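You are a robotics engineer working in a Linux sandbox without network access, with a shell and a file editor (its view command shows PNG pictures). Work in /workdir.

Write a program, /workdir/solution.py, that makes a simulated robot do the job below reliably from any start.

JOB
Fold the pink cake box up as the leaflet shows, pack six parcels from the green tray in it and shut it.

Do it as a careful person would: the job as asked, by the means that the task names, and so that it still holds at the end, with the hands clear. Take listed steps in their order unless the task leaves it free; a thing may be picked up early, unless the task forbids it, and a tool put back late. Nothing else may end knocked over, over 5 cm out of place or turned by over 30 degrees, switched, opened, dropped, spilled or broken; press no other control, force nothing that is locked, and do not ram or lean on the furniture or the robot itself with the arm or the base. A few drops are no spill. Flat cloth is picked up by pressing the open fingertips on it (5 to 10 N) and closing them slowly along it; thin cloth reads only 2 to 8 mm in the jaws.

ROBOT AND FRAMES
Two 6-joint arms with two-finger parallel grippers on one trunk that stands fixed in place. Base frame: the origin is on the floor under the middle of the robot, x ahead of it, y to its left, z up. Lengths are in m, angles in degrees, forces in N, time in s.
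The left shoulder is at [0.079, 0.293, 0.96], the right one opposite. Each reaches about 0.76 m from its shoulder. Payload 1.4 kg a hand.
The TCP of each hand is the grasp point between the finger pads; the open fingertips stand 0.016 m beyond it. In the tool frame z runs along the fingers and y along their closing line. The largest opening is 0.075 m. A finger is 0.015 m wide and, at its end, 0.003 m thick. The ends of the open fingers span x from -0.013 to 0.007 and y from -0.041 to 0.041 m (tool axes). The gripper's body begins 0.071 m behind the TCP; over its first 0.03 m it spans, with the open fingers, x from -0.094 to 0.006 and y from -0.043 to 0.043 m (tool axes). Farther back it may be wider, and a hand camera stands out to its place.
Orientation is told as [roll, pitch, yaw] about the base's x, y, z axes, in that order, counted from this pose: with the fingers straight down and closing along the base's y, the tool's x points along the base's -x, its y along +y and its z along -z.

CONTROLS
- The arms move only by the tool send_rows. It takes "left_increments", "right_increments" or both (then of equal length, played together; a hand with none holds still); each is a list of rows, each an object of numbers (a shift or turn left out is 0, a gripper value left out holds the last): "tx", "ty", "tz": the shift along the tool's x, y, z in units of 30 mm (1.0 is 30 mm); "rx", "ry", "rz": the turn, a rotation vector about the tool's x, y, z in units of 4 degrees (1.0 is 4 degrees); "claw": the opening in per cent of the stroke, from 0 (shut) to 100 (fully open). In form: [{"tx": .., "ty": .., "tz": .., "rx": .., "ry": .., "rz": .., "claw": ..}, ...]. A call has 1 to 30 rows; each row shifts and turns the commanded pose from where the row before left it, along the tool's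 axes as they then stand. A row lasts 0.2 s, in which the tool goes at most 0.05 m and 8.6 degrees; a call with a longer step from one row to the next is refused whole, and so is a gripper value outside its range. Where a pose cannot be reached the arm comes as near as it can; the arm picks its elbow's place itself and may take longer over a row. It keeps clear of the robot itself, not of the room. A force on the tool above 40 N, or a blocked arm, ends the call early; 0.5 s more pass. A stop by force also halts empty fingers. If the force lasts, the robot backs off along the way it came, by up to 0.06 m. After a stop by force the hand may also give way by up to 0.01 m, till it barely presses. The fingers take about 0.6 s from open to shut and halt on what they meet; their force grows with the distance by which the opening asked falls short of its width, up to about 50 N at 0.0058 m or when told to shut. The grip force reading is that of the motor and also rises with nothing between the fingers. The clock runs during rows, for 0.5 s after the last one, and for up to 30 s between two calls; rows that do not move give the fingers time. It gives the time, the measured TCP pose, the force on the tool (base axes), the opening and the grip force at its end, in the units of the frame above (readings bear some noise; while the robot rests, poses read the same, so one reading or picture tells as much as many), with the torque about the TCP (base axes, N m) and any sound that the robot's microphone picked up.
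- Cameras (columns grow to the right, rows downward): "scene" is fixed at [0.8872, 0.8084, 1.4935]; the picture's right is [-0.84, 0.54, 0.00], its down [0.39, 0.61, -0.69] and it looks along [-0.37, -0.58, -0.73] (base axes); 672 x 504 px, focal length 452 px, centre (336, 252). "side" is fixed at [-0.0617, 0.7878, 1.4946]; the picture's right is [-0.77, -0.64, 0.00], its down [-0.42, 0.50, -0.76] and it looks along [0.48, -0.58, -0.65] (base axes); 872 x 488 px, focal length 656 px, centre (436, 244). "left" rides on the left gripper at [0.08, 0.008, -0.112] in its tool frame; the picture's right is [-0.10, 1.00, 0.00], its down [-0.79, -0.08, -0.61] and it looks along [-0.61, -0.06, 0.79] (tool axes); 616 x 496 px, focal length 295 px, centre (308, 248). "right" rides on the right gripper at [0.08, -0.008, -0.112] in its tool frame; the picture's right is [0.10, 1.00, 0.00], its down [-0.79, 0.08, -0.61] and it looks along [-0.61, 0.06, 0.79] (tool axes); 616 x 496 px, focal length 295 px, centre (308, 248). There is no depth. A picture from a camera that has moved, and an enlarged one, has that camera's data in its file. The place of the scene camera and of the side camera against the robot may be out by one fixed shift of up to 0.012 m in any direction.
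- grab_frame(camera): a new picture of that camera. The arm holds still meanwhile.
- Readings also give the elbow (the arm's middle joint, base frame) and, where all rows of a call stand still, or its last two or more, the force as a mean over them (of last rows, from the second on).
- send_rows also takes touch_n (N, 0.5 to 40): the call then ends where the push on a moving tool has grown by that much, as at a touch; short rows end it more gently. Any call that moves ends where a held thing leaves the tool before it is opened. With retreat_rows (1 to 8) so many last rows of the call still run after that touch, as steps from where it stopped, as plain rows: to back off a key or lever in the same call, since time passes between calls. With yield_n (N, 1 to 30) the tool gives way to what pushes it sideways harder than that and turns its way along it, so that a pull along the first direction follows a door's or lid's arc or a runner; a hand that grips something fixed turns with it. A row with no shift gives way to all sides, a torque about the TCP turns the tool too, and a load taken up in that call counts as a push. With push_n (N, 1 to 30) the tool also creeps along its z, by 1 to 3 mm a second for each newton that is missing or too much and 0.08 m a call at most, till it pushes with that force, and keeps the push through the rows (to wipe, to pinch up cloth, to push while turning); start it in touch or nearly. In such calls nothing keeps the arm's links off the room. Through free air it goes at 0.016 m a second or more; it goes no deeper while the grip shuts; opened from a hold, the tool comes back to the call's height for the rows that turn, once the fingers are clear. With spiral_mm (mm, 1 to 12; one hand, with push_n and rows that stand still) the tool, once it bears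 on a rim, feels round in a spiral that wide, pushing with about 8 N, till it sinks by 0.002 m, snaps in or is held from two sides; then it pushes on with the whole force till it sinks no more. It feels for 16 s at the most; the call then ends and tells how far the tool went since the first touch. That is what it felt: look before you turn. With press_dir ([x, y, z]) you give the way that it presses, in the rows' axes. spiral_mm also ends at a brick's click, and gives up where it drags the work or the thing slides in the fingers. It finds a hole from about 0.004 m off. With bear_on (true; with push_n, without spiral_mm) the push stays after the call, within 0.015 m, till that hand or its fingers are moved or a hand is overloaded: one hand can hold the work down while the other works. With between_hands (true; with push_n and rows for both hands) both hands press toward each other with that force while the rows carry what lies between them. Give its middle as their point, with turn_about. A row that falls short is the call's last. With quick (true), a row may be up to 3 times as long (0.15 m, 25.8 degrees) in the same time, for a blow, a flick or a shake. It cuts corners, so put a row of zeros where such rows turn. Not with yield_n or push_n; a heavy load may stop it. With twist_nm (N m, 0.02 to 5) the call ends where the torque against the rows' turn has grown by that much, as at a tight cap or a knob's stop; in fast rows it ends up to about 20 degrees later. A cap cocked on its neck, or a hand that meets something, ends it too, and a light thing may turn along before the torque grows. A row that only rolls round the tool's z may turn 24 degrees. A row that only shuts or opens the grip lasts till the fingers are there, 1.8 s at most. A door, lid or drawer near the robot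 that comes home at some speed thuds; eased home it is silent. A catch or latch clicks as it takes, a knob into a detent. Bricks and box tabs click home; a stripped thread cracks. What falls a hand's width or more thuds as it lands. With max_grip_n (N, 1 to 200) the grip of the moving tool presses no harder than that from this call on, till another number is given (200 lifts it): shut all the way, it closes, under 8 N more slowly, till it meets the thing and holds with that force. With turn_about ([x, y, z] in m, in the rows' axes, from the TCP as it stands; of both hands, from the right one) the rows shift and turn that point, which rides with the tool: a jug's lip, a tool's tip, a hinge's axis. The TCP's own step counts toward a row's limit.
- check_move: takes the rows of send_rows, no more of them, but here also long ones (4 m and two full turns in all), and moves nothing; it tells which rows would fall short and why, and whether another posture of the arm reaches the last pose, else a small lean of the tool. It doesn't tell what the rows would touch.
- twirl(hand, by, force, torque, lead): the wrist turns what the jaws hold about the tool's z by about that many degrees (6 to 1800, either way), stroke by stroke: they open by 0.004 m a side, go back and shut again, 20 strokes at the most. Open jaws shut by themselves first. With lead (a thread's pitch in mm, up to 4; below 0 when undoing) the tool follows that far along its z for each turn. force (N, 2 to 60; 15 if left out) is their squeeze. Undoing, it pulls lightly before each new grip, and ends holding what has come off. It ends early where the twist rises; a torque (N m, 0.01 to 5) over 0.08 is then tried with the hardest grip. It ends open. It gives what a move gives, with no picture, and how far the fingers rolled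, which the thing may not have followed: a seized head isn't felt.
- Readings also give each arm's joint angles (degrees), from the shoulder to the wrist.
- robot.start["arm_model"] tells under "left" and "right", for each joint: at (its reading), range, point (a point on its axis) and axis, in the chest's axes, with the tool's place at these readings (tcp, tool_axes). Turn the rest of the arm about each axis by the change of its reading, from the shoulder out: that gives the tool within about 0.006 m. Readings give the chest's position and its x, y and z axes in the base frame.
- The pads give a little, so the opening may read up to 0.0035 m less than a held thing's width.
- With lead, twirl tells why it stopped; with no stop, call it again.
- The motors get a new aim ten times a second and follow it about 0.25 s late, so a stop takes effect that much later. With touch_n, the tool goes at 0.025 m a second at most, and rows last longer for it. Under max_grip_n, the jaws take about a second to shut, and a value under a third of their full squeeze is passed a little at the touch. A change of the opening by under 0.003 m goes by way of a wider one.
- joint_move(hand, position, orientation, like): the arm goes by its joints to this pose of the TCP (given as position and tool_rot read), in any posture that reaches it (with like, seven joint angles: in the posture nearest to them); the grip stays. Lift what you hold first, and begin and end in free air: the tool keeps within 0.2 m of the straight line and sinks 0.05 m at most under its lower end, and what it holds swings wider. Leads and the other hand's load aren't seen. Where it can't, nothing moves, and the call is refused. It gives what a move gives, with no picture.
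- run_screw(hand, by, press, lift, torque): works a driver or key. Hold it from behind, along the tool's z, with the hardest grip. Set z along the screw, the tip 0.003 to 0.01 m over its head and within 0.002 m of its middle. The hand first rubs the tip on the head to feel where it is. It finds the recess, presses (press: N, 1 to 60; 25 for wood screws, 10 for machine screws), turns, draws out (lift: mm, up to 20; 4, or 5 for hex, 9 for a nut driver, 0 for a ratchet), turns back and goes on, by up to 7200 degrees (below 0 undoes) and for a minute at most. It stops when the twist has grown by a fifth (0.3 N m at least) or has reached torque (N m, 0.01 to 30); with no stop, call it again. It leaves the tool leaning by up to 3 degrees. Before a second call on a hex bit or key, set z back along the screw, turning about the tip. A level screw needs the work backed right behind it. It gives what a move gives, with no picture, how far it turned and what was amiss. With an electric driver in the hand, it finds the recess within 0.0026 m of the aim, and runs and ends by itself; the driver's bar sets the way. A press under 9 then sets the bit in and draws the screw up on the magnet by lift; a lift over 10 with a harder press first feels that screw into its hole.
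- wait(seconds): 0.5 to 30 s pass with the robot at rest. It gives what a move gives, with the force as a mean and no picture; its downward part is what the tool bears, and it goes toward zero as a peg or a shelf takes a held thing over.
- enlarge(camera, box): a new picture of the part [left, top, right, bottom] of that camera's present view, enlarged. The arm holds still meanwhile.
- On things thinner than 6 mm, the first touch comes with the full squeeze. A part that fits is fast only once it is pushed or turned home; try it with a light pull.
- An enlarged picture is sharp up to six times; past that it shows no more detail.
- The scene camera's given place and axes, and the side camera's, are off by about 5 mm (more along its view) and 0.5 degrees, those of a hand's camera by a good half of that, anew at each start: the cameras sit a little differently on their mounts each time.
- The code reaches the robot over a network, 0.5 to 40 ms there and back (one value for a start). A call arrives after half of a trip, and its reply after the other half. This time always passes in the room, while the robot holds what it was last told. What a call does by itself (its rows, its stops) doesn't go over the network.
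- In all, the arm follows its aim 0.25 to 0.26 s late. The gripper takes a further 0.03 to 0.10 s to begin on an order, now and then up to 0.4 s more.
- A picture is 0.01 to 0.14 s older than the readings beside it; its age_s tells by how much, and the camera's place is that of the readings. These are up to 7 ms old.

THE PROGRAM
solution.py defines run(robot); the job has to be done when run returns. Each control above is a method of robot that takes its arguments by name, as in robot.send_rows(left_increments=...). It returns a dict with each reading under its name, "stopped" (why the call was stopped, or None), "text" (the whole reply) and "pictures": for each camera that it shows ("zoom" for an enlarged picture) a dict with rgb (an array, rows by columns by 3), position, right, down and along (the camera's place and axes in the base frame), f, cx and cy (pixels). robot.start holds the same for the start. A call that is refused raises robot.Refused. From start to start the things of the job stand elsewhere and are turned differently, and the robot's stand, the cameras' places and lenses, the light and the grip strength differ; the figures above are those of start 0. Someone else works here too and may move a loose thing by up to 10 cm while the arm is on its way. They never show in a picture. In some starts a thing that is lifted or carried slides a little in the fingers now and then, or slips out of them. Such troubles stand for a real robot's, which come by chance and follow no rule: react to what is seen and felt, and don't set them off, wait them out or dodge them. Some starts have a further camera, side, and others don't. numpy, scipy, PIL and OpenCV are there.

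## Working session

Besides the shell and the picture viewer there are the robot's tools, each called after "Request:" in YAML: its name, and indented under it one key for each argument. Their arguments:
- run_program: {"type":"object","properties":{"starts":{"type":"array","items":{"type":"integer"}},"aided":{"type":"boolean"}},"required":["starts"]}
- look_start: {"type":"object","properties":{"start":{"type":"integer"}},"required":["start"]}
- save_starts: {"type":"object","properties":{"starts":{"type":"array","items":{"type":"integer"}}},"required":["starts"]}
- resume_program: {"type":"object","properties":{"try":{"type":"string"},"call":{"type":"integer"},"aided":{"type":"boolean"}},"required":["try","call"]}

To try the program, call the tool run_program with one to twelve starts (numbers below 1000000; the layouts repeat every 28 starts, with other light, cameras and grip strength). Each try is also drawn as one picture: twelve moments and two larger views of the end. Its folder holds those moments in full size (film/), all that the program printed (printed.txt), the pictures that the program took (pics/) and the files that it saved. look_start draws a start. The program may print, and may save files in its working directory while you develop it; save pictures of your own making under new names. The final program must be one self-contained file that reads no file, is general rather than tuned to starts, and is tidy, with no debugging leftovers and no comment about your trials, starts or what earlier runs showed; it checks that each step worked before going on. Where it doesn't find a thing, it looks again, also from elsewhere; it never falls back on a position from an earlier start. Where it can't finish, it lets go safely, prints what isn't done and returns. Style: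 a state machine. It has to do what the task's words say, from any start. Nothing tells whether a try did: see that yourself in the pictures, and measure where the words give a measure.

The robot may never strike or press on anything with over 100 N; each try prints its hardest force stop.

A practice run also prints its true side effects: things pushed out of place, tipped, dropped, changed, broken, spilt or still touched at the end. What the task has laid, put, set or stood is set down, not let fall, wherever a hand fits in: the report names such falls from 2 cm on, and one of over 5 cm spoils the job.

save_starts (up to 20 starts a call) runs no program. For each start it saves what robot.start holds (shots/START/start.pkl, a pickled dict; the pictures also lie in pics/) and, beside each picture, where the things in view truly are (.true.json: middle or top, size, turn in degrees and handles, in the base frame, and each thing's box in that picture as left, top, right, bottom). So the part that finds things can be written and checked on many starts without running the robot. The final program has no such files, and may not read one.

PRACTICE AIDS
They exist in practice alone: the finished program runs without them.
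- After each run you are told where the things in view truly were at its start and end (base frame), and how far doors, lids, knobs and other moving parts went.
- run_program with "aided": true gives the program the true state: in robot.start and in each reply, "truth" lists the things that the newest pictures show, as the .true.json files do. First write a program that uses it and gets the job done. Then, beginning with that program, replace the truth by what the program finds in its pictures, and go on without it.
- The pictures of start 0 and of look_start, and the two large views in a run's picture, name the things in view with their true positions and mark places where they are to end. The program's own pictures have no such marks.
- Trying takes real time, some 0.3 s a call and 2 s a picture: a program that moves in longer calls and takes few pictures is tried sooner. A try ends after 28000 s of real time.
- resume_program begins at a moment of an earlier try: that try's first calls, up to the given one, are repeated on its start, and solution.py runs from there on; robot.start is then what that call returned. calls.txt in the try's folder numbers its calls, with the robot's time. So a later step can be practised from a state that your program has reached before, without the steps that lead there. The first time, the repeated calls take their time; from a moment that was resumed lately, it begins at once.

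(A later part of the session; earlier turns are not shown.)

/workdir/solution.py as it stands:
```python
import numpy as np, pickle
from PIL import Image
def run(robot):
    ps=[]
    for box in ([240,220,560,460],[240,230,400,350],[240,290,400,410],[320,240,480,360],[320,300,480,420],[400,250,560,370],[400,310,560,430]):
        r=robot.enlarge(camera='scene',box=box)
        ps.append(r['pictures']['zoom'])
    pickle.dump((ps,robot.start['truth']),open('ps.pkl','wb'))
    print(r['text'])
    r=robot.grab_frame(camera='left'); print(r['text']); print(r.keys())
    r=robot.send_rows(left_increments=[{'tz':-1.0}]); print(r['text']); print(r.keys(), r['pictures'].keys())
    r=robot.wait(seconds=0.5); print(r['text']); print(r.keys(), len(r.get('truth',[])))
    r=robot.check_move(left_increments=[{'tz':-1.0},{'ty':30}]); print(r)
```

```bash
cd /workdir
mkdir -p dev; cat > dev/base.py <<'E'
import numpy as np, pickle, cv2
from scipy.spatial.transform import Rotation as Rot
DOWN=np.diag([-1.,1.,-1.])
def rv(v): return Rot.from_rotvec(v).as_matrix()
def vr(R): return Rot.from_matrix(R).as_rotvec()
def rpy(r): return Rot.from_euler('xyz',r,degrees=True).as_matrix()@DOWN
def to_rpy(R): return Rot.from_matrix(R@DOWN).as_euler('xyz',degrees=True)
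def unit(v): v=np.asarray(v,float); return v/np.linalg.norm(v)
def frame(z,y):
    z=unit(z); y=unit(y-np.dot(y,z)*z); return np.column_stack([np.cross(y,z),y,z])
class Bot:
    def __init__(s,robot):
        s.robot=robot; s.log=[]; s.take(robot.start)
        s.cmd={h:s.pose(h) for h in('left','right')}
    def take(s,r):
        if 'left_position' in r:
            s.r=r
        return r
    def pose(s,h): return np.array(s.r[h+'_position']),rpy(s.r[h+'_tool_rot'])
    def rows(s,h,way,step=0.03,turn=6.,claw=None):
        p,R=s.cmd[h]; out=[]
        for q,S in way:
            q=np.array(q,float); w=vr(R.T@S)
            n=max(1,int(np.ceil(max(np.linalg.norm(q-p)/step,np.degrees(np.linalg.norm(w))/turn))))
            d=(q-p)/n
            for i in range(n):
                t=R.T@d/0.03; a=np.degrees(w/n)/4
                row=dict(zip(('tx','ty','tz','rx','ry','rz'),map(float,np.r_[t,a])))
                if claw is not None: row['claw']=claw
                out.append(row); R=R@rv(w/n)
            p,R=q,S
        s.cmd[h]=(p,R)
        return out
    def go(s,h,way,step=0.03,turn=6.,claw=None,**k):
        rows=s.rows(h,way,step,turn,claw)
        for i in range(0,len(rows),30):
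            r=s.take(s.robot.send_rows(**{h+'_increments':rows[i:i+30]},**k))
            s.log.append((h,s.cmd[h],{a:b for a,b in r.items() if a not in('pictures','truth')}))
            if r['stopped']: print('STOP',r['stopped']); break
        return r
    def show(s,h,tag=''):
        p,R=s.pose(h); c,C=s.cmd[h]
        print(tag,'t',s.r['time'],'p',p,'err',((p-c)*1e3).round(1),np.degrees(vr(R@C.T)).round(1),'F',s.r[h+'_ft_force'],'q',s.r[h+'_joint angles'],s.r[h+'_grip_width'])
def project(c,P):
    d=np.asarray(P)-c['position']; z=d@c['along']
    return np.stack([c['cx']+c['f']*(d@c['right'])/z,c['cy']+c['f']*(d@c['down'])/z],-1)
def save(n,im): cv2.imwrite(n,im[...,::-1])
E
cat > dev/e1.py <<'E'
def run(robot):
    b=Bot(robot); c=robot.start['pictures']['scene']
    h='left'
    p0,R0=b.cmd[h]
    for d in ([0,0,0],[0,0,0],[0.05,0,0],[0.05,0,0],[0,0,0],[0,0.05,0],[0,0,0],[0,0,-0.05],[0,0,0],[0.002,0,0],[0.004,0,0],[0.006,0,0],[0.008,0,0],[0.004,0,0],[0,0,0]):
        r=b.go(h,[(p0+d,R0)]); b.show(h,str(d))
    print(r['pictures'].keys())
    ims=[]
    P=np.array([0.47,0.33,0.82])
    for y,claw in ((-c['right'],100),(-c['right'],0),(c['along'],100),(-c['along'],100),(c['along'],0),(-c['along'],0)):
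        R=frame(c['down'],y)
        print(robot.check_move(left_increments=[dict(zip(('tx','ty','tz','rx','ry','rz'),map(float,np.r_[b.cmd[h][1].T@(P-b.cmd[h][0])/0.03,np.degrees(vr(b.cmd[h][1].T@R))/4])))])['text'])
        b.go(h,[(P,frame(c['down'],-c['right']))],claw=claw)
        b.go(h,[(P,R)],claw=claw); b.take(robot.wait(seconds=1)); b.show(h)
        u,v=project(c,P-0.08*c['down'])
        z=robot.enlarge(camera='scene',box=[u-112,v-84,u+112,v+84])['pictures']['zoom']
        ims.append((z,b.pose(h),robot.grab_frame(camera=h)['pictures'][h]))
    pickle.dump((ims,b.log),open('d.pkl','wb'))
    print('.'*1500)
E
cat dev/base.py dev/e1.py > solution.py
```

```text
(no output)
```

Request:
run_program:
  starts: [0]

```text
start 0: the program ran to its end; ended at 54 s after 51 calls; force stops 0; side effects: none; picture: runs/006_start0/film.png
truly, at the start (base frame, m): pink cake box middle [0.498, 0.286, 0.721], turned -14.0 degrees; parcel middle [0.421, -0.111, 0.733], turned -44.0 degrees; pink cake box inside top [0.498, 0.288, 0.723], turned -14.0 degrees; parcel middle [0.491, -0.174, 0.733], turned -37.0 degrees; parcel middle [0.44, -0.232, 0.733], turned -46.0 degrees; parcel middle [0.543, -0.115, 0.733], turned -45.0 degrees; parcel middle [0.473, -0.053, 0.733], turned -40.0 degrees; parcel middle [0.369, -0.17, 0.733], turned -39.0 degrees; pink cake box left front ear middle [0.355, 0.205, 0.721], turned to -0.0 degrees (shut 90.0, open 0.0); pink cake box wall top middle [0.464, 0.151, 0.721], turned to -0.0 degrees (shut 90.0, open 0.0); pink cake box inner wall middle [0.458, 0.124, 0.721], turned to -0.0 degrees (shut 90.0, open 0.0); pink cake box front wall middle [0.471, 0.178, 0.721], turned to -0.0 degrees (shut 90.0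, open 0.0); pink cake box left side middle [0.382, 0.315, 0.721], turned to 0.0 degrees (shut 90.0, open 0.0); pink cake box right front ear middle [0.586, 0.148, 0.721], turned to -0.0 degrees (shut 90.0, open 0.0); pink cake box left back ear middle [0.409, 0.422, 0.721], turned to 0.0 degrees (shut 90.0, open 0.0); pink cake box right side middle [0.613, 0.257, 0.721], turned to 0.0 degrees (shut 90.0, open 0.0)
truly, at the end (base frame, m): pink cake box middle [0.498, 0.286, 0.721], turned -14.0 degrees; parcel middle [0.421, -0.111, 0.733], turned -44.0 degrees; pink cake box inside top [0.498, 0.288, 0.723], turned -14.0 degrees; parcel middle [0.491, -0.174, 0.733], turned -37.0 degrees; parcel middle [0.44, -0.232, 0.733], turned -46.0 degrees; parcel middle [0.543, -0.115, 0.733], turned -45.0 degrees; parcel middle [0.473, -0.053, 0.733], turned -40.0 degrees; parcel middle [0.369, -0.17, 0.733], turned -39.0 degrees; pink cake box back wall middle [0.525, 0.394, 0.721], turned to -0.0 degrees (shut 90.0, open 0.0); pink cake box left side middle [0.382, 0.315, 0.721], turned to 0.0 degrees (shut 90.0, open 0.0); pink cake box left back ear middle [0.409, 0.422, 0.721], turned to 0.0 degrees (shut 90.0, open 0.0); pink cake box front wall middle [0.471, 0.178, 0.721], turned to -0.0 degrees (shut 90.0, open 0.0); pink cake box right side middle [0.613, 0.257, 0.721], turned to 0.0 degrees (shut 90.0, open 0.0); pink cake box left front ear middle [0.355, 0.205, 0.721], turned to -0.0 degrees (shut 90.0, open 0.0); pink cake box right back ear middle [0.64, 0.365, 0.721], turned to 0.0 degrees (shut 90.0, open 0.0); pink cake box wall top middle [0.464, 0.151, 0.721], turned to -0.0 degrees (shut 90.0, open 0.0)
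truly, parts that move: pink cake box left front ear turns from 90 (shut) to 0 (open) degrees: -0 at the start, -0 to -0 on the way, -0 at the end; pink cake box wall top turns from 90 (shut) to 0 (open) degrees: -0 at the start, -0 to -0 on the way, -0 at the end; pink cake box inner wall turns from 90 (shut) to 0 (open) degrees: -0 at the start, -0 to -0 on the way, -0 at the end; pink cake box front wall turns from 90 (shut) to 0 (open) degrees: -0 at the start, -0 to -0 on the way, -0 at the end; pink cake box left side turns from 90 (shut) to 0 (open) degrees: 0 at the start, 0 to 0 on the way, 0 at the end; pink cake box right front ear turns from 90 (shut) to 0 (open) degrees: -0 at the start, -0 to -0 on the way, -0 at the end; pink cake box left back ear turns from 90 (shut) to 0 (open) degrees: 0 at the start, 0 to 0 on the way, 0 at the end; pink cake box right side turns from 90 (shut) to 0 (open) degrees: 0 at the start, 0 to 0 on the way, 0 at the end
d by [10.0, -24.0, -15.0] degrees about the base axes)
 t 27.0 p [0.4671 0.3277 0.8159] err [-2.9 -2.3 -4.1] [-33.1 -51.1  58.5] F [1.8, -1.4, -2.9] q [16.7, 34.9, 0.0, 123.1, 6.6, 133.8, -117.4] 0.075
left hand would fall short: row 1 (row 1: joint 6 at its end (1 is at the shoulder); short by 0.001 m and 179.0 degrees; another posture of the arm reaches the last pose)
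 t 36.0 p [0.4671 0.3293 0.8183] err [-2.9 -0.7 -1.7] [-31.8 -51.4  57.7] F [0.8, -0.7, -2.4] q [8.1, 28.2, 0.0, 115.2, 13.7, 132.1, 50.6] 0.075
every row is in reach
 t 44.9 p [0.4675 0.3285 0.8164] err [-2.5 -1.5 -3.6] [-32.8 -51.3  58.6] F [1.1, -0.2, -2.4] q [16.6, 35.0, 0.0, 123.0, 6.7, 134.1, -117.4] 0.0
left hand would fall short: row 1 (row 1: joint 6 at its end (1 is at the shoulder); short by 0.001 m and 179.0 degrees; another posture of the arm reaches the last pose)
 t 53.8 p [0.4674 0.3295 0.8173] err [-2.6 -0.5 -2.7] [-31.8 -51.1  57.8] F [4.3, -1.1, -1.7] q [8.0, 28.4, 0.0, 114.9, 13.9, 131.9, 50.5] 0.0
............................................................................................................................................................................................................................................................................................................................................................................................................................................................................................................................................................................................................................................................................................................................................................................................................................................................................................................................................................................................................................................................................................................................................................................................................................................................................................................................................................................................................................................................................................................................................................
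```

```bash
cd /workdir; head -34 runs/006_start0/printed.txt | cut -c1-220; python3 - <<'E'
import pickle,numpy as np,cv2
ims,log=pickle.load(open('runs/006_start0/d.pkl','rb'))
a=[i[0]['rgb'] for i in ims]
m=np.vstack([np.hstack(a[:3]),np.hstack(a[3:])])
m=(255*(m/255.)**0.55).astype('u1')
cv2.imwrite('pics/g.png',m[...,::-1])
E
```

```text
[0, 0, 0] t 1.3 p [0.3595 0.1677 0.9341] err [ 0.  -0.1  0. ] [-0.  -0.  -0.1] F [-0.9, 0.8, 0.4] q [21.3, 21.3, 0.0, 89.5, 68.7, 90.5, 20.7] 0.075
[0, 0, 0] t 2.0 p [0.3595 0.1677 0.9341] err [ 0.  -0.1  0. ] [-0.  -0.  -0.1] F [-0.5, -0.8, -0.1] q [21.3, 21.3, 0.0, 89.5, 68.7, 90.5, 20.7] 0.075
[0.05, 0, 0] t 2.9 p [0.4127 0.1666 0.935 ] err [ 3.2 -1.2  0.9] [-0.4 -1.2  0.7] F [-3.1, 0.8, -1.9] q [18.8, 31.8, 0.0, 73.7, 72.8, 90.5, 18.9] 0.075
[0.05, 0, 0] t 3.7 p [0.41   0.168  0.9357] err [0.5 0.2 1.6] [-0.1 -0.4  0.5] F [-4.3, 1.6, -1.2] q [18.7, 31.9, 0.0, 73.5, 73.7, 90.5, 18.6] 0.075
[0, 0, 0] t 4.6 p [0.3558 0.1694 0.9342] err [-3.7  1.6  0.1] [ 0.4  1.1 -0.7] F [3.1, -0.2, -0.1] q [21.4, 21.6, 0.0, 89.4, 69.8, 90.5, 20.1] 0.075
[0, 0.05, 0] t 5.5 p [0.3573 0.2186 0.9324] err [-2.2  0.8 -1.7] [0.3 0.6 1. ] F [3.2, 0.1, 1.2] q [13.6, 18.1, 0.0, 94.4, 67.7, 90.6, 14.1] 0.075
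[0, 0, 0] t 6.5 p [0.3602 0.1687 0.9335] err [ 0.7  0.9 -0.6] [-0.2 -0.5 -1.1] F [-2.6, 1.4, -1.2] q [21.3, 20.9, 0.0, 90.1, 67.9, 90.5, 19.6] 0.075
[0, 0, -0.05] t 7.4 p [0.3561 0.169  0.8867] err [-3.4  1.2  2.6] [ 0.3  0.9 -0.6] F [0.7, 0.4, 1.1] q [21.4, 23.6, 0.0, 97.4, 59.4, 90.5, 20.2] 0.075
[0, 0, 0] t 8.3 p [0.3628 0.1673 0.9308] err [ 3.3 -0.5 -3.3] [-0.3 -0.8 -0.5] F [1.0, -0.1, -0.3] q [21.3, 21.3, 0.0, 90.1, 67.2, 90.5, 20.2] 0.075
[0.002, 0, 0] t 9.0 p [0.362  0.1679 0.9341] err [0.5 0.1 0. ] [-0.1 -0.4 -0.4] F [-3.3, 0.4, -0.8] q [21.2, 21.4, 0.0, 89.3, 68.4, 90.5, 20.2] 0.075
[0.004, 0, 0] t 9.8 p [0.3627 0.1685 0.9335] err [-0.8  0.7 -0.6] [-0.1 -0.3 -0.3] F [-4.3, 0.3, -1.0] q [21.1, 21.7, 0.0, 89.1, 68.4, 90.5, 20.2] 0.075
[0.006, 0, 0] t 10.6 p [0.3653 0.169  0.9329] err [-0.2  1.2 -1.2] [-0.1 -0.3 -0.1] F [-3.5, 1.3, -0.5] q [20.9, 22.2, 0.0, 88.6, 68.5, 90.5, 20.1] 0.075
[0.008, 0, 0] t 11.3 p [0.3684 0.1679 0.9339] err [ 0.9  0.1 -0.2] [-0.1 -0.4 -0.1] F [-3.1, 1.3, -1.2] q [20.8, 22.7, 0.0, 87.6, 68.8, 90.5, 20.1] 0.075
[0.004, 0, 0] t 12.0 p [0.3648 0.1684 0.9326] err [ 1.3  0.6 -1.5] [ 0.  -0.  -0.2] F [3.6, -1.4, 0.4] q [21.0, 22.5, 0.0, 88.2, 68.9, 90.5, 20.2] 0.075
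[0, 0, 0] t 12.8 p [0.3601 0.1693 0.9325] err [ 0.6  1.5 -1.6] [ 0.1  0.3 -0.3] F [4.0, -1.5, 0.3] q [21.1, 21.7, 0.0, 89.4, 68.8, 90.5, 20.2] 0.075
dict_keys([])
every row is in reach
 t 19.9 p [0.4679 0.3291 0.8161] err [-2.1 -0.9 -3.9] [-0.8  0.4  0.2] F [0.4, -0.1, -1.7] q [16.6, 35.3, 0.0, 122.2, 6.9, 133.6, -112.0] 0.075
every row is in reach
 t 23.4 p [0.4679 0.329  0.8164] err [-2.1 -1.  -3.6] [-0.6  0.4  0.2] F [0.4, -0.4, 0.7] q [16.7, 35.4, 0.0, 122.1, 6.9, 133.9, -112.0] 0.0
left hand would fall short: row 1 (row 1: joint 6 at its end (1 is at the shoulder); short by 0.001 m and 85.0 degrees; no clear posture reaches the last pose from here; it does with the tool turned by [10.0, -24.0, -15.
 t 27.0 p [0.4671 0.3277 0.8159] err [-2.9 -2.3 -4.1] [-33.1 -51.1  58.5] F [1.8, -1.4, -2.9] q [16.7, 34.9, 0.0, 123.1, 6.6, 133.8, -117.4] 0.075
left hand would fall short: row 1 (row 1: joint 6 at its end (1 is at the shoulder); short by 0.001 m and 179.0 degrees; another posture of the arm reaches the last pose)
 t 36.0 p [0.4671 0.3293 0.8183] err [-2.9 -0.7 -1.7] [-31.8 -51.4  57.7] F [0.8, -0.7, -2.4] q [8.1, 28.2, 0.0, 115.2, 13.7, 132.1, 50.6] 0.075
every row is in reach
 t 44.9 p [0.4675 0.3285 0.8164] err [-2.5 -1.5 -3.6] [-32.8 -51.3  58.6] F [1.1, -0.2, -2.4] q [16.6, 35.0, 0.0, 123.0, 6.7, 134.1, -117.4] 0.0
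left hand would fall short: row 1 (row 1: joint 6 at its end (1 is at the shoulder); short by 0.001 m and 179.0 degrees; another posture of the arm reaches the last pose)
 t 53.8 p [0.4674 0.3295 0.8173] err [-2.6 -0.5 -2.7] [-31.8 -51.1  57.8] F [4.3, -1.1, -1.7] q [8.0, 28.4, 0.0, 114.9, 13.9, 131.9, 50.5] 0.0
............................................................................................................................................................................................................................
```

View /workdir/pics/g.png

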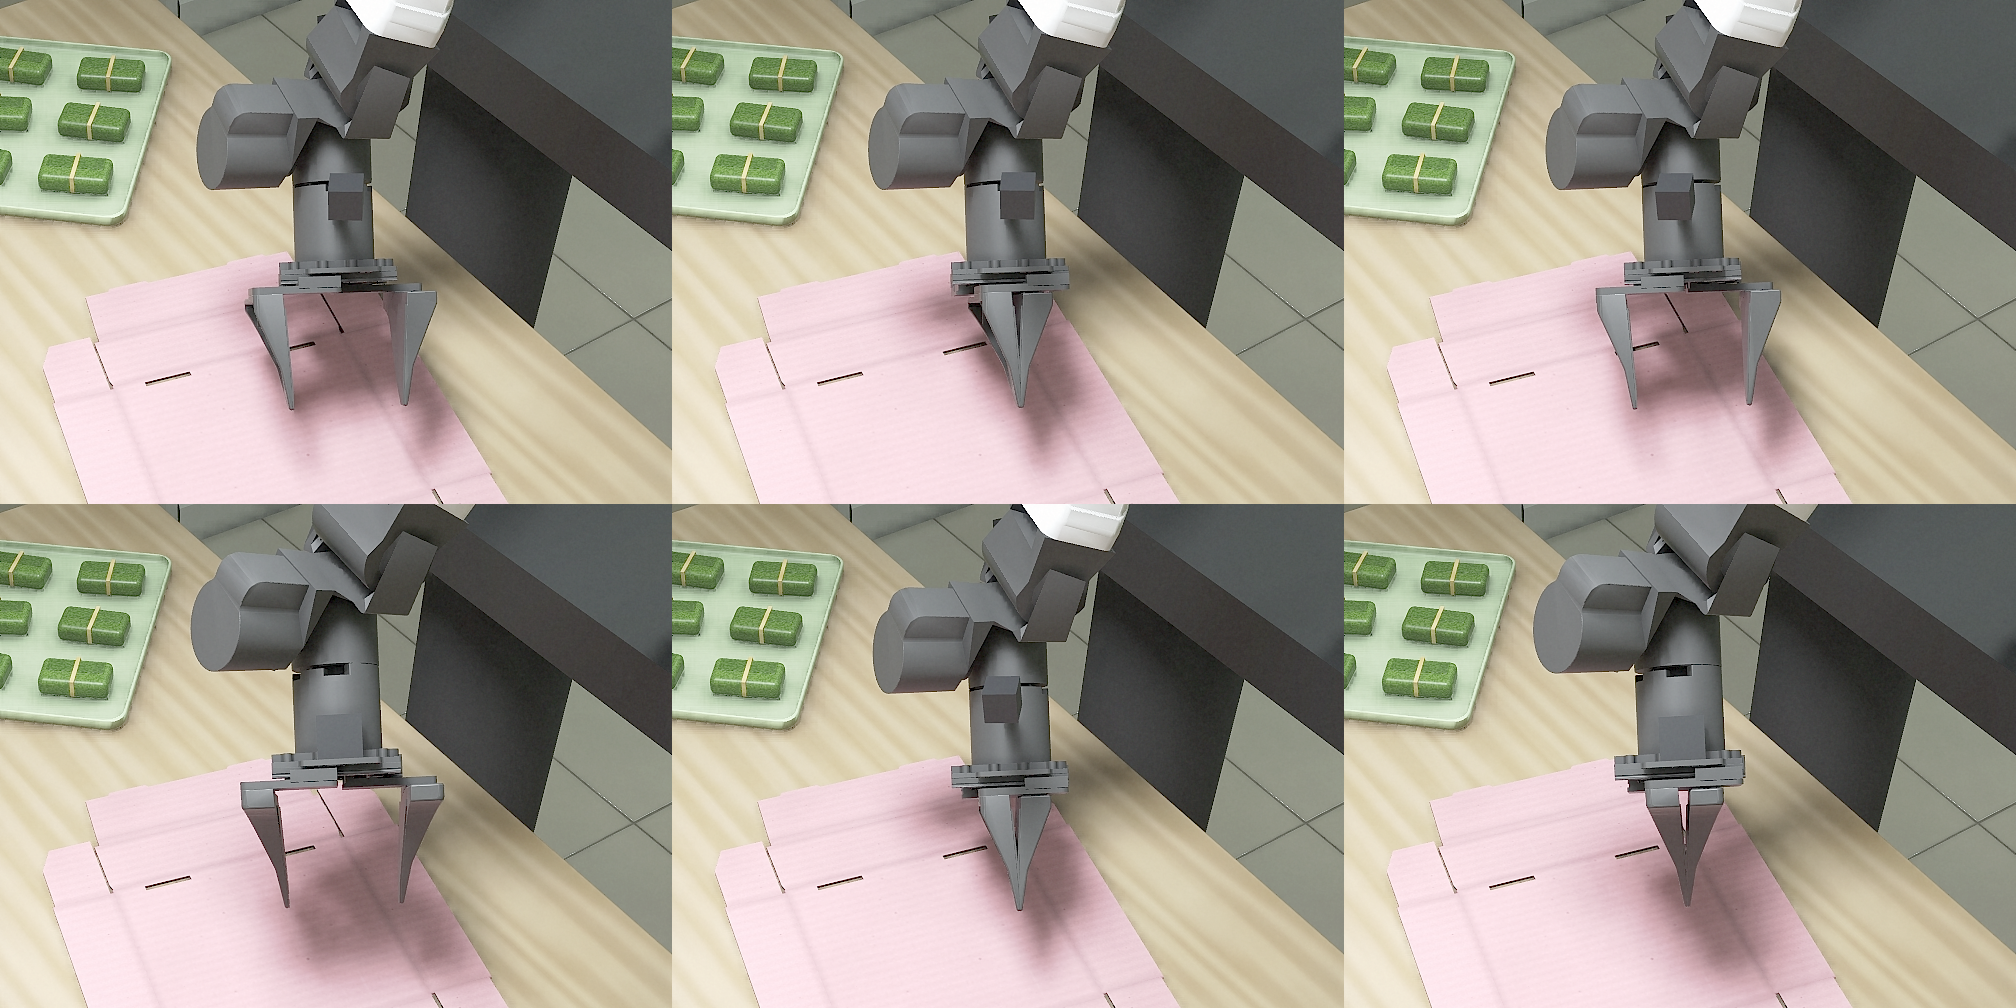

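```bash
cd /workdir; cat >> dev/base.py <<'E'
class Kin:
    def __init__(s,m,chest=(0,0,0.96)):
        k=[0,1,3,4,5,6]
        s.at=np.radians(np.array(m['at'])[k]); s.lim=np.radians(np.array(m['range'])[k])
        s.pt=np.array(m['point'])[k]+chest; s.ax=np.array([unit(a) for a in np.array(m['axis'])[k]])
        s.p=np.array(m['tcp'])+chest; u,_,v=np.linalg.svd(np.array(m['tool_axes']).T); s.R=u@v
    def fk(s,q,full=False):
        R=np.eye(3); t=np.zeros(3); pts=np.zeros((6,3)); axs=np.zeros((6,3))
        for i in range(6):
            pts[i]=R@s.pt[i]+t; axs[i]=R@s.ax[i]
            R=R@cv2.Rodrigues(s.ax[i]*(q[i]-s.at[i]))[0]; t=pts[i]-R@s.pt[i]
        p=R@s.p+t
        return (p,R@s.R,pts,axs) if full else (p,R@s.R)
    def ik(s,p,R,q0=None,margin=0.0):
        q=s.at.copy() if q0 is None else q0.copy()
        lo,hi=s.lim[:,0]+margin,s.lim[:,1]-margin
        for it in range(60):
            a,A,pts,axs=s.fk(q,True)
            e=np.r_[p-a,0.2*vr(R@A.T)]
            if np.linalg.norm(e)<1e-5: break
            J=np.vstack([np.cross(axs,a-pts).T,0.2*axs.T])
            d=J.T@np.linalg.solve(J@J.T+1e-4*np.eye(6),e)
            d*=min(1,0.4/np.abs(d).max())
            q=np.clip(q+d,lo,hi)
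        return q,np.linalg.norm(e)
def qof(r,h): return np.radians(np.array(r[h+'_joint angles'])[[0,1,3,4,5,6]])
def Rz(a): return rv([0,0,a])
E
cat > dev/e2.py <<'E'
def run(robot):
    b=Bot(robot); c=robot.start['pictures']['scene']
    box=[t for t in robot.start['truth'] if t['name']=='pink cake box'][0]
    C=np.array(box['centre']); B=Rz(np.radians(box['yaw']))
    rng=np.random.default_rng(1); data=[]; side=[]
    for h,o in (('left','right'),('right','left')):
        K=Kin(robot.start['arm_model'][h]); sg=1 if h=='left' else -1
        b.go(o,[(np.array([0.27,-sg*0.42,0.97]),DOWN)])
        n=0
        while n<36:
            P=C+B@np.array([rng.uniform(-.12,.08),rng.uniform(-.12,.25 if h=='left' else .1),rng.uniform(0.035,.16)])
            az=np.arctan2(P[1]-sg*0.3,P[0]-0.06)
            R=rv(np.r_[rng.uniform(-.6,.6,2),0])@Rz(az+rng.uniform(-1.5,1.5))@DOWN
            q,e=K.ik(P,R,margin=0.12)
            if e>1e-3: continue
            cam=P+R@np.array([0.08,0,-0.112]); al=R@np.array([-.61,0,.79])
            if cam[2]<0.79 or al[2]>-0.55: continue
            hit=B.T@(cam+al*(0.72-cam[2])/al[2]-C)
            if abs(hit[0])>0.17 or hit[1]<-0.15 or hit[1]>0.28 or (P+R@np.array([-.09,0,-.15]))[0]>0.62: continue
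            up=np.array([0,0,0.04])
            b.go(h,[(b.cmd[h][0]+up,b.cmd[h][1]),(P+up,R),(P,R),(P,R)],step=0.04,turn=8)
            b.take(robot.wait(seconds=0.5))
            data.append((h,b.cmd[h],{k:v for k,v in b.r.items() if k not in('truth','text')},robot.grab_frame(camera=h)['pictures'][h])); n+=1
        if h=='left':
            P=np.array([0.45,0.2,0.77]); y=c['along']*[1,1,0]
            if y[1]<0: y=-y
            R=frame([0,0,-1],y)
            b.go(h,[(P+[0,0,.05],R),(P,R),(P,R)],claw=0); b.take(robot.wait(seconds=0.5))
            u,v=project(c,P+[0,0,0.08])
            side=(robot.enlarge(camera='scene',box=[u-112,v-84,u+112,v+84])['pictures']['zoom'],b.pose(h))
    pickle.dump((robot.start,data,side),open('d.pkl','wb'))
E
cat dev/base.py dev/e2.py > solution.py
```

```text
(no output)
```

Request:
run_program:
  starts: [4,18]
  aided: true

```text
start 4: the program ran to its end; ended at 198 s after 221 calls; force stops 0; side effects: none; picture: runs/007_start4/film.png
truly, at the start (base frame, m): pink cake box middle [0.453, 0.014, 0.721], turned -5.0 degrees; parcel middle [0.469, -0.346, 0.733], turned 95.0 degrees; pink cake box inside top [0.453, 0.016, 0.723], turned -5.0 degrees; parcel middle [0.38, -0.262, 0.733], turned 94.0 degrees; parcel middle [0.534, -0.243, 0.733], turned 93.0 degrees; parcel middle [0.546, -0.336, 0.733], turned 100.0 degrees; parcel middle [0.457, -0.252, 0.733], turned 102.0 degrees; parcel middle [0.392, -0.355, 0.733], turned 99.0 degrees; pink cake box left side middle [0.334, 0.025, 0.721], turned to 0.0 degrees (shut 90.0, open 0.0); pink cake box left front ear middle [0.324, -0.087, 0.721], turned to -0.0 degrees (shut 90.0, open 0.0); pink cake box left back ear middle [0.344, 0.135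, 0.721], turned to 0.0 degrees (shut 90.0, open 0.0); pink cake box front wall middle [0.443, -0.096, 0.721], turned to -0.0 degrees (shut 90.0, open 0.0); pink cake box wall top middle [0.44, -0.124, 0.721], turned to -0.0 degrees (shut 90.0, open 0.0); pink cake box back wall middle [0.462, 0.125, 0.721], turned to -0.0 degrees (shut 90.0, open 0.0); pink cake box inner wall middle [0.438, -0.152, 0.721], turned to -0.0 degrees (shut 90.0, open 0.0); pink cake box left lid wing middle [0.363, 0.244, 0.721], turned to 0.0 degrees (shut 90.0, open 0.0)
truly, at the end (base frame, m): pink cake box middle [0.453, 0.014, 0.721], turned -5.0 degrees; parcel middle [0.469, -0.346, 0.733], turned 95.0 degrees; pink cake box inside top [0.453, 0.016, 0.723], turned -5.0 degrees; parcel middle [0.38, -0.262, 0.733], turned 94.0 degrees; parcel middle [0.534, -0.243, 0.733], turned 93.0 degrees; parcel middle [0.546, -0.336, 0.733], turned 100.0 degrees; parcel middle [0.457, -0.252, 0.733], turned 102.0 degrees; parcel middle [0.392, -0.355, 0.733], turned 99.0 degrees; pink cake box left front ear middle [0.324, -0.087, 0.721], turned to -0.0 degrees (shut 90.0, open 0.0); green tray middle [0.463, -0.299, 0.726], turned 97.0 degrees; pink cake box inner wall middle [0.438, -0.152, 0.721], turned to -0.0 degrees (shut 90.0, open 0.0); pink cake box wall top middle [0.44, -0.124, 0.721], turned to -0.0 degrees (shut 90.0, open 0.0); pink cake box front wall middle [0.443, -0.096, 0.721], turned to -0.0 degrees (shut 90.0, open 0.0); pink cake box left side middle [0.334, 0.025, 0.721], turned to 0.0 degrees (shut 90.0, open 0.0); pink cake box right front ear middle [0.561, -0.108, 0.721], turned to -0.0 degrees (shut 90.0, open 0.0); pink cake box left back ear middle [0.344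, 0.135, 0.721], turned to 0.0 degrees (shut 90.0, open 0.0)
truly, parts that move: pink cake box left side turns from 90 (shut) to 0 (open) degrees: 0 at the start, 0 to 0 on the way, 0 at the end; pink cake box left front ear turns from 90 (shut) to 0 (open) degrees: -0 at the start, -0 to -0 on the way, -0 at the end; pink cake box left back ear turns from 90 (shut) to 0 (open) degrees: 0 at the start, 0 to 0 on the way, 0 at the end; pink cake box front wall turns from 90 (shut) to 0 (open) degrees: -0 at the start, -0 to -0 on the way, -0 at the end; pink cake box wall top turns from 90 (shut) to 0 (open) degrees: -0 at the start, -0 to -0 on the way, -0 at the end; pink cake box back wall turns from 90 (shut) to 0 (open) degrees: -0 at the start, -0 to -0 on the way, -0 at the end; pink cake box inner wall turns from 90 (shut) to 0 (open) degrees: -0 at the start, -0 to -0 on the way, -0 at the end; pink cake box left lid wing turns from 90 (shut) to 0 (open) degrees: 0 at the start, 0 to 0 on the way, 0 at the end

start 18: the program ran to its end; ended at 261 s after 221 calls; force stops 0; side effects: none; picture: runs/007_start18/film.png
truly, at the start (base frame, m): pink cake box middle [0.433, 0.112, 0.721], turned 5.0 degrees; parcel middle [0.474, -0.32, 0.733], turned 89.0 degrees; pink cake box inside top [0.433, 0.114, 0.723], turned 5.0 degrees; parcel middle [0.481, -0.227, 0.733], turned 82.0 degrees; parcel middle [0.396, -0.315, 0.733], turned 84.0 degrees; parcel middle [0.403, -0.221, 0.733], turned 91.0 degrees; parcel middle [0.318, -0.309, 0.733], turned 88.0 degrees; parcel middle [0.325, -0.215, 0.733], turned 83.0 degrees; pink cake box left front ear middle [0.324, -0.01, 0.721], turned to -0.0 degrees (shut 90.0, open 0.0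); pink cake box left side middle [0.315, 0.102, 0.721], turned to 0.0 degrees (shut 90.0, open 0.0); pink cake box front wall middle [0.443, 0.001, 0.721], turned to -0.0 degrees (shut 90.0, open 0.0); pink cake box wall top middle [0.445, -0.026, 0.721], turned to -0.0 degrees (shut 90.0, open 0.0); pink cake box inner wall middle [0.448, -0.054, 0.721], turned to -0.0 degrees (shut 90.0, open 0.0); pink cake box left back ear middle [0.305, 0.212, 0.721], turned to 0.0 degrees (shut 90.0, open 0.0); green tray middle [0.399, -0.268, 0.726], turned 86.0 degrees; pink cake box back wall middle [0.424, 0.223, 0.721], turned to -0.0 degrees (shut 90.0, open 0.0)
truly, at the end (base frame, m): pink cake box middle [0.433, 0.112, 0.721], turned 5.0 degrees; parcel middle [0.474, -0.32, 0.733], turned 89.0 degrees; pink cake box inside top [0.433, 0.114, 0.723], turned 5.0 degrees; parcel middle [0.481, -0.227, 0.733], turned 82.0 degrees; parcel middle [0.396, -0.315, 0.733], turned 84.0 degrees; parcel middle [0.403, -0.221, 0.733], turned 91.0 degrees; parcel middle [0.318, -0.309, 0.733], turned 88.0 degrees; parcel middle [0.325, -0.215, 0.733], turned 83.0 degrees; pink cake box left lid wing middle [0.306, 0.323, 0.721], turned to 0.0 degrees (shut 90.0, open 0.0); pink cake box lid flap middle [0.406, 0.43, 0.721], turned to 0.0 degrees (shut 90.0, open 0.0); pink cake box lid middle [0.415, 0.329, 0.721], turned to 0.0 degrees (shut 90.0, open 0.0); pink cake box left back ear middle [0.305, 0.212, 0.721], turned to 0.0 degrees (shut 90.0, open 0.0); pink cake box back wall middle [0.424, 0.223, 0.721], turned to -0.0 degrees (shut 90.0, open 0.0); pink cake box right lid wing middle [0.523, 0.341, 0.721], turned to 0.0 degrees (shut 90.0, open 0.0); pink cake box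 left front ear middle [0.324, -0.01, 0.721], turned to -0.0 degrees (shut 90.0, open 0.0); pink cake box inner wall middle [0.448, -0.054, 0.721], turned to -0.0 degrees (shut 90.0, open 0.0)
truly, parts that move: pink cake box left front ear turns from 90 (shut) to 0 (open) degrees: -0 at the start, -0 to -0 on the way, -0 at the end; pink cake box left side turns from 90 (shut) to 0 (open) degrees: 0 at the start, 0 to 0 on the way, 0 at the end; pink cake box front wall turns from 90 (shut) to 0 (open) degrees: -0 at the start, -0 to -0 on the way, -0 at the end; pink cake box wall top turns from 90 (shut) to 0 (open) degrees: -0 at the start, -0 to -0 on the way, -0 at the end; pink cake box inner wall turns from 90 (shut) to 0 (open) degrees: -0 at the start, -0 to -0 on the way, -0 at the end; pink cake box left back ear turns from 90 (shut) to 0 (open) degrees: 0 at the start, 0 to 0 on the way, 0 at the end; pink cake box back wall turns from 90 (shut) to 0 (open) degrees: -0 at the start, -0 to -0 on the way, -0 at the end; pink cake box lid turns from 90 (shut) to 0 (open) degrees: 0 at the start, 0 to 0 on the way, 0 at the end
```

```bash
ls /workdir/runs
```

```text
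003_start21
004_start7
005_start12
006_start0
007_start18
007_start4
```

```bash
cd /workdir
python3 - <<'E'
import pickle,numpy as np,cv2,sys
sys.path.insert(0,'dev')
from base import *
st,data,side=pickle.load(open('runs/007_start4/d.pkl','rb'))
z,(p,R)=side
s=0.0004
X,Z=np.meshgrid(np.arange(-0.14,0.12,s),np.arange(-0.23,0.04,s))
P=p+np.stack([X,0*X,Z],-1)@R.T
uv=project(z,P).astype('f4')
im=cv2.remap(z['rgb'],uv[...,0],uv[...,1],cv2.INTER_LINEAR)
im=(255*(im/255.)**0.55).astype('u1')
for x in np.arange(-0.14,0.12,0.02):
  for zz in np.arange(-0.22,0.04,0.02): cv2.circle(im,(int((x+.14)/s),int((zz+.23)/s)),3 if abs(x)+abs(zz)<1e-6 else 1,(255,0,0),-1)
a=[cv2.resize(d[3]['rgb'],(420,338)) for d in data[:72:12]]
m=np.vstack([np.hstack(a[:3]),np.hstack(a[3:])])
save('pics/g.png',np.hstack([cv2.resize(im,(650,676)),m]))
E
```

```text
(no output)
```

View /workdir/pics/g.png

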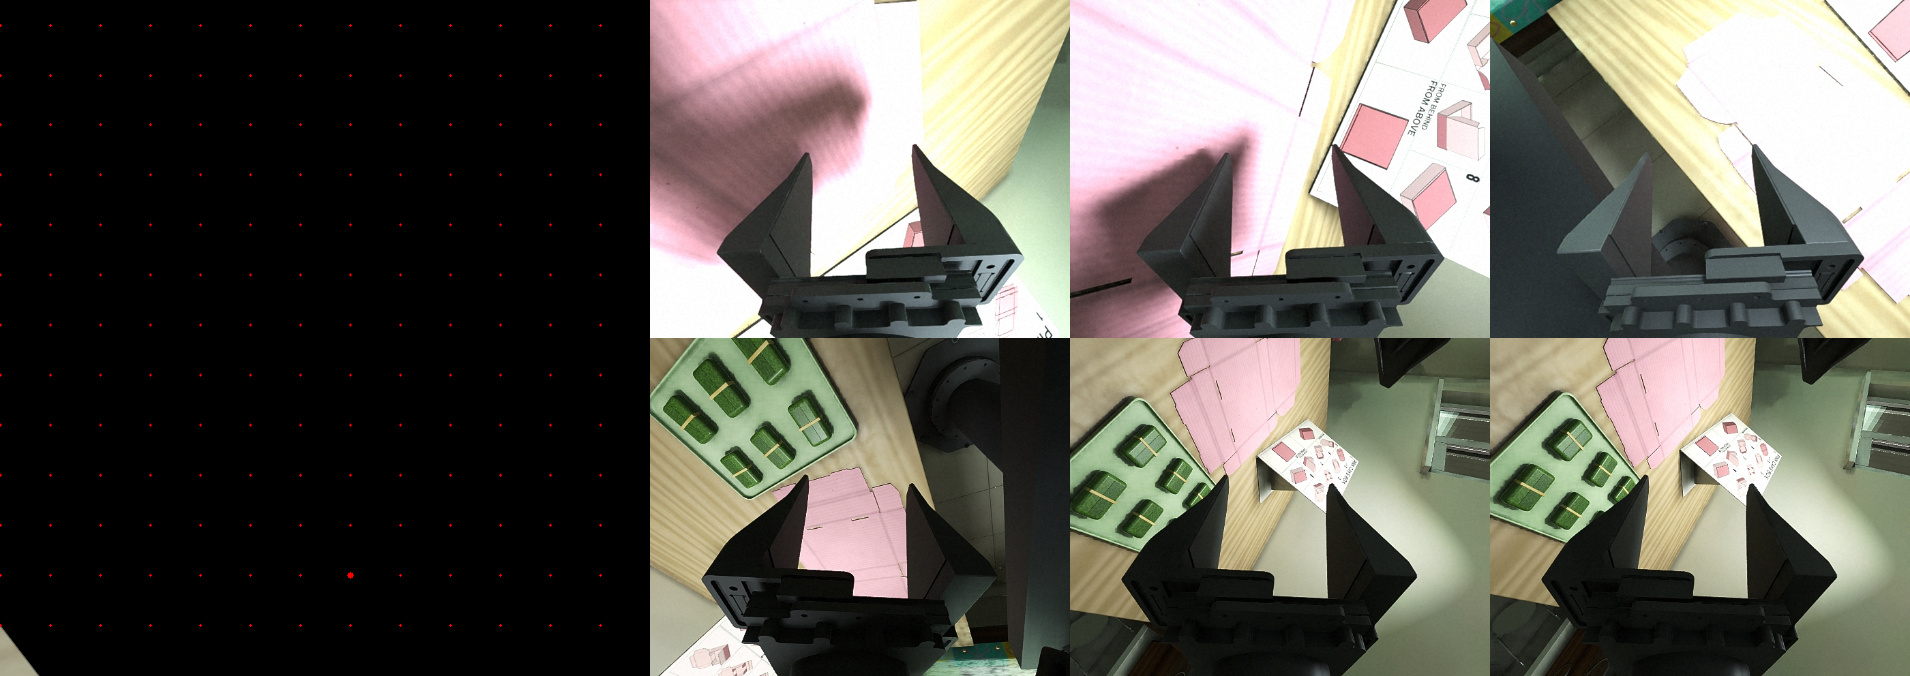

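```bash
cd /workdir; python3 - <<'E'
import pickle,numpy as np,cv2,sys
sys.path.insert(0,'dev')
from base import *
np.set_printoptions(suppress=True,linewidth=200)
for run in ('007_start4','007_start18'):
    st,data,side=pickle.load(open(f'runs/{run}/d.pkl','rb'))
    print(open(f'runs/{run}/printed.txt').read()[:400], side[1][0])
    K={h:Kin(st['arm_model'][h]) for h in('left','right')}
    for i,(h,(c,C),r,pic) in enumerate(data):
        p,R=np.array(r[h+'_position']),rpy(r[h+'_tool_rot'])
        f,F=K[h].fk(qof(r,h))
        if i%5==0: print(i,h[0],'err',((p-c)*1e3).round(0),np.degrees(vr(R@C.T)).round(0),'fk',((f-p)*1e3).round(1),np.degrees(vr(F@R.T)).round(1),np.degrees(qof(r,h)).round(0), int(np.median(pic['rgb'])))
E
```

```text
 [ 0.3353 -0.0535  0.9687]
0 l err [-1. -2.  0.] [-1.  0.  0.] fk [ 0.2 -0.2  0.2] [-0. -0. -0.] [ 21.  49.  89.  41. 123.   0.] 196
5 l err [-0.  1.  3.] [ 0. -0.  0.] fk [ 0.3  0.3 -0. ] [ 0. -0.  0.] [32. 52. 76. 70. 98. -6.] 185
10 l err [-2.  1.  1.] [ 1.  0. -1.] fk [-0.3  0.1 -0.4] [0.  0.1 0. ] [11. 38. 92. 40. 79. 67.] 192
15 l err [-0.  2.  1.] [ 0. -0. -1.] fk [-0.3 -0.2  0.3] [ 0. -0. -0.] [46. 48. 83. 49. 95. 74.] 142
20 l err [-82. -69.  51.] [-39.   6. 114.] fk [-0.2 -0.1 -0.5] [ 0.   0.1 -0. ] [  54.   36.  113.   29.  133. -117.] 249
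25 l err [-132.  -95.  127.] [ 32.  21. -65.] fk [-0.2  0.2 -0.2] [ 0.  -0.   0.1] [ 72.  40.  95.  87. 128. -42.] 94
30 l err [-216.   35.  113.] [ 57.  37. -81.] fk [0.1 0.1 0.1] [0.1 0.  0.1] [ 73.  39.  94.  87. 128. -42.] 104
35 l err [-260.   42.  136.] [  85.    9. -145.] fk [ 0.2  0.2 -0.2] [ 0.1 -0.   0. ] [ 74.  38.  94.  87. 128. -42.] 106
40 r err [ -72. -310.  129.] [-17.  -0.  54.] fk [-0.1 -0.3  0.1] [-0.  0. -0.] [ 24.   0. 117.  58.  93. -32.] 58
45 r err [ -62. -351.  187.] [  51.   46. -117.] fk [-0.1 -0.2 -0.1] [ 0.  0. -0.] [-35.  16. 103.  88.  32. -23.] 119
50 r err [ -98. -280.  172.] [ 27. -18. -35.] fk [ 0.  -0.3  0.2] [ 0. -0.  0.] [-36.  16. 103.  88.  32. -23.] 121
55 r err [ -19. -254.  190.] [ 85.  34. -98.] fk [ 0.1 -0.1  0.2] [ 0.  -0.  -0.1] [-37.  15. 103.  88.  32. -23.] 114
60 r err [-188. -288.  230.] [  54.   56. -123.] fk [ 0.3  0.  -0.2] [-0.  -0.1  0.1] [-38.  14. 103.  88.  33. -23.] 122
65 r err [-171. -226.  252.] [ 59.  11. -67.] fk [ 0.2 -0.3  0.1] [ 0.1 -0.  -0. ] [-38.  14. 103.  88.  33. -23.] 113
70 r err [ -21. -269.  222.] [ 73.  -6. -30.] fk [0.2 0.  0.1] [-0.  -0.1  0.1] [-39.  13. 103.  88.  33. -22.] 115
 [0.4501 0.1997 0.7726]
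0 l err [-1. -3. -1.] [-1.  0.  0.] fk [-0.6  0.2 -0.3] [ 0.   0.1 -0.1] [  8.  34. 118.  19. 122.   0.] 109
5 l err [-1.  1.  2.] [ 1. -0. -1.] fk [-0.1 -0.3 -0.2] [-0.  -0.  -0.1] [ 4. 63. 55. 73. 58. 53.] 140
10 l err [-2. -1.  1.] [-1.  0.  0.] fk [-0.2 -0.  -0.2] [ 0.1  0.1 -0. ] [ 26.  35. 114.  13.  97. -55.] 143
15 l err [-1.  1.  2.] [ 0.  0. -0.] fk [-0.  -0.1 -0.1] [-0.  0.  0.] [  5.  29. 122.  20.  88.  -5.] 126
20 l err [-0.  1.  3.] [0. 0. 0.] fk [ 0.1 -0.2  0.1] [-0.  -0.  -0.1] [ 47.  54.  57.  82.  92. -73.] 98
25 l err [-2. -2.  0.] [-1.  1.  0.] fk [ 0.4 -0.1  0.1] [-0.  -0.1  0.1] [  8.  22. 133.  -3. 110. -48.] 145
30 l err [-0.  1.  3.] [0. 0. 1.] fk [ 0.5  0.3 -0. ] [-0. -0. -0.] [ 37.  29. 113.  44.  97. -68.] 116
35 l err [-0.  2.  4.] [ 0.  0. -1.] fk [-0.5  0.2 -0.5] [0.  0.1 0.1] [ 27.  43.  85.  47. 109.   7.] 130
40 r err [-41. -85.  -9.] [  2. -32.  73.] fk [ 0.3 -0.6 -0.2] [-0.  0. -0.] [ 59.  33. 116.  -4.  87. -28.] 100
45 r err [-37.  -7. 131.] [  7. -46.  81.] fk [ 0.3 -0.   0.4] [ 0.1 -0.1  0. ] [ 48.  49.  36.  88.  76. -50.] 103
50 r err [-37.  -4. 156.] [  6. -65. 124.] fk [-0.  -0.2 -0.4] [-0.1  0.  -0.1] [ 38.  38.  42.  88.  65. -65.] 88
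55 r err [ 33. -43. 207.] [ 11. -21.  37.] fk [-0.2 -0.  -0.7] [-0.1  0.1 -0. ] [ 36.  31.  49.  88.  64. -66.] 86
60 r err [  6. -35. 207.] [41.  2. 10.] fk [-0.1  0.1 -0.1] [ 0.  -0.1  0. ] [ 35.  24.  55.  88.  64. -66.] 81
65 r err [ -82. -236.  214.] [  7.  37. -20.] fk [-0.3 -0.   0.3] [ 0.1 -0.1 -0. ] [ 34.  22.  56.  88.  64. -67.] 89
70 r err [ -72. -179.  203.] [ 25.  31. -11.] fk [ 0.2 -0.1 -0.2] [0. 0. 0.] [ 33.  21.  56.  88.  64. -68.] 81
```

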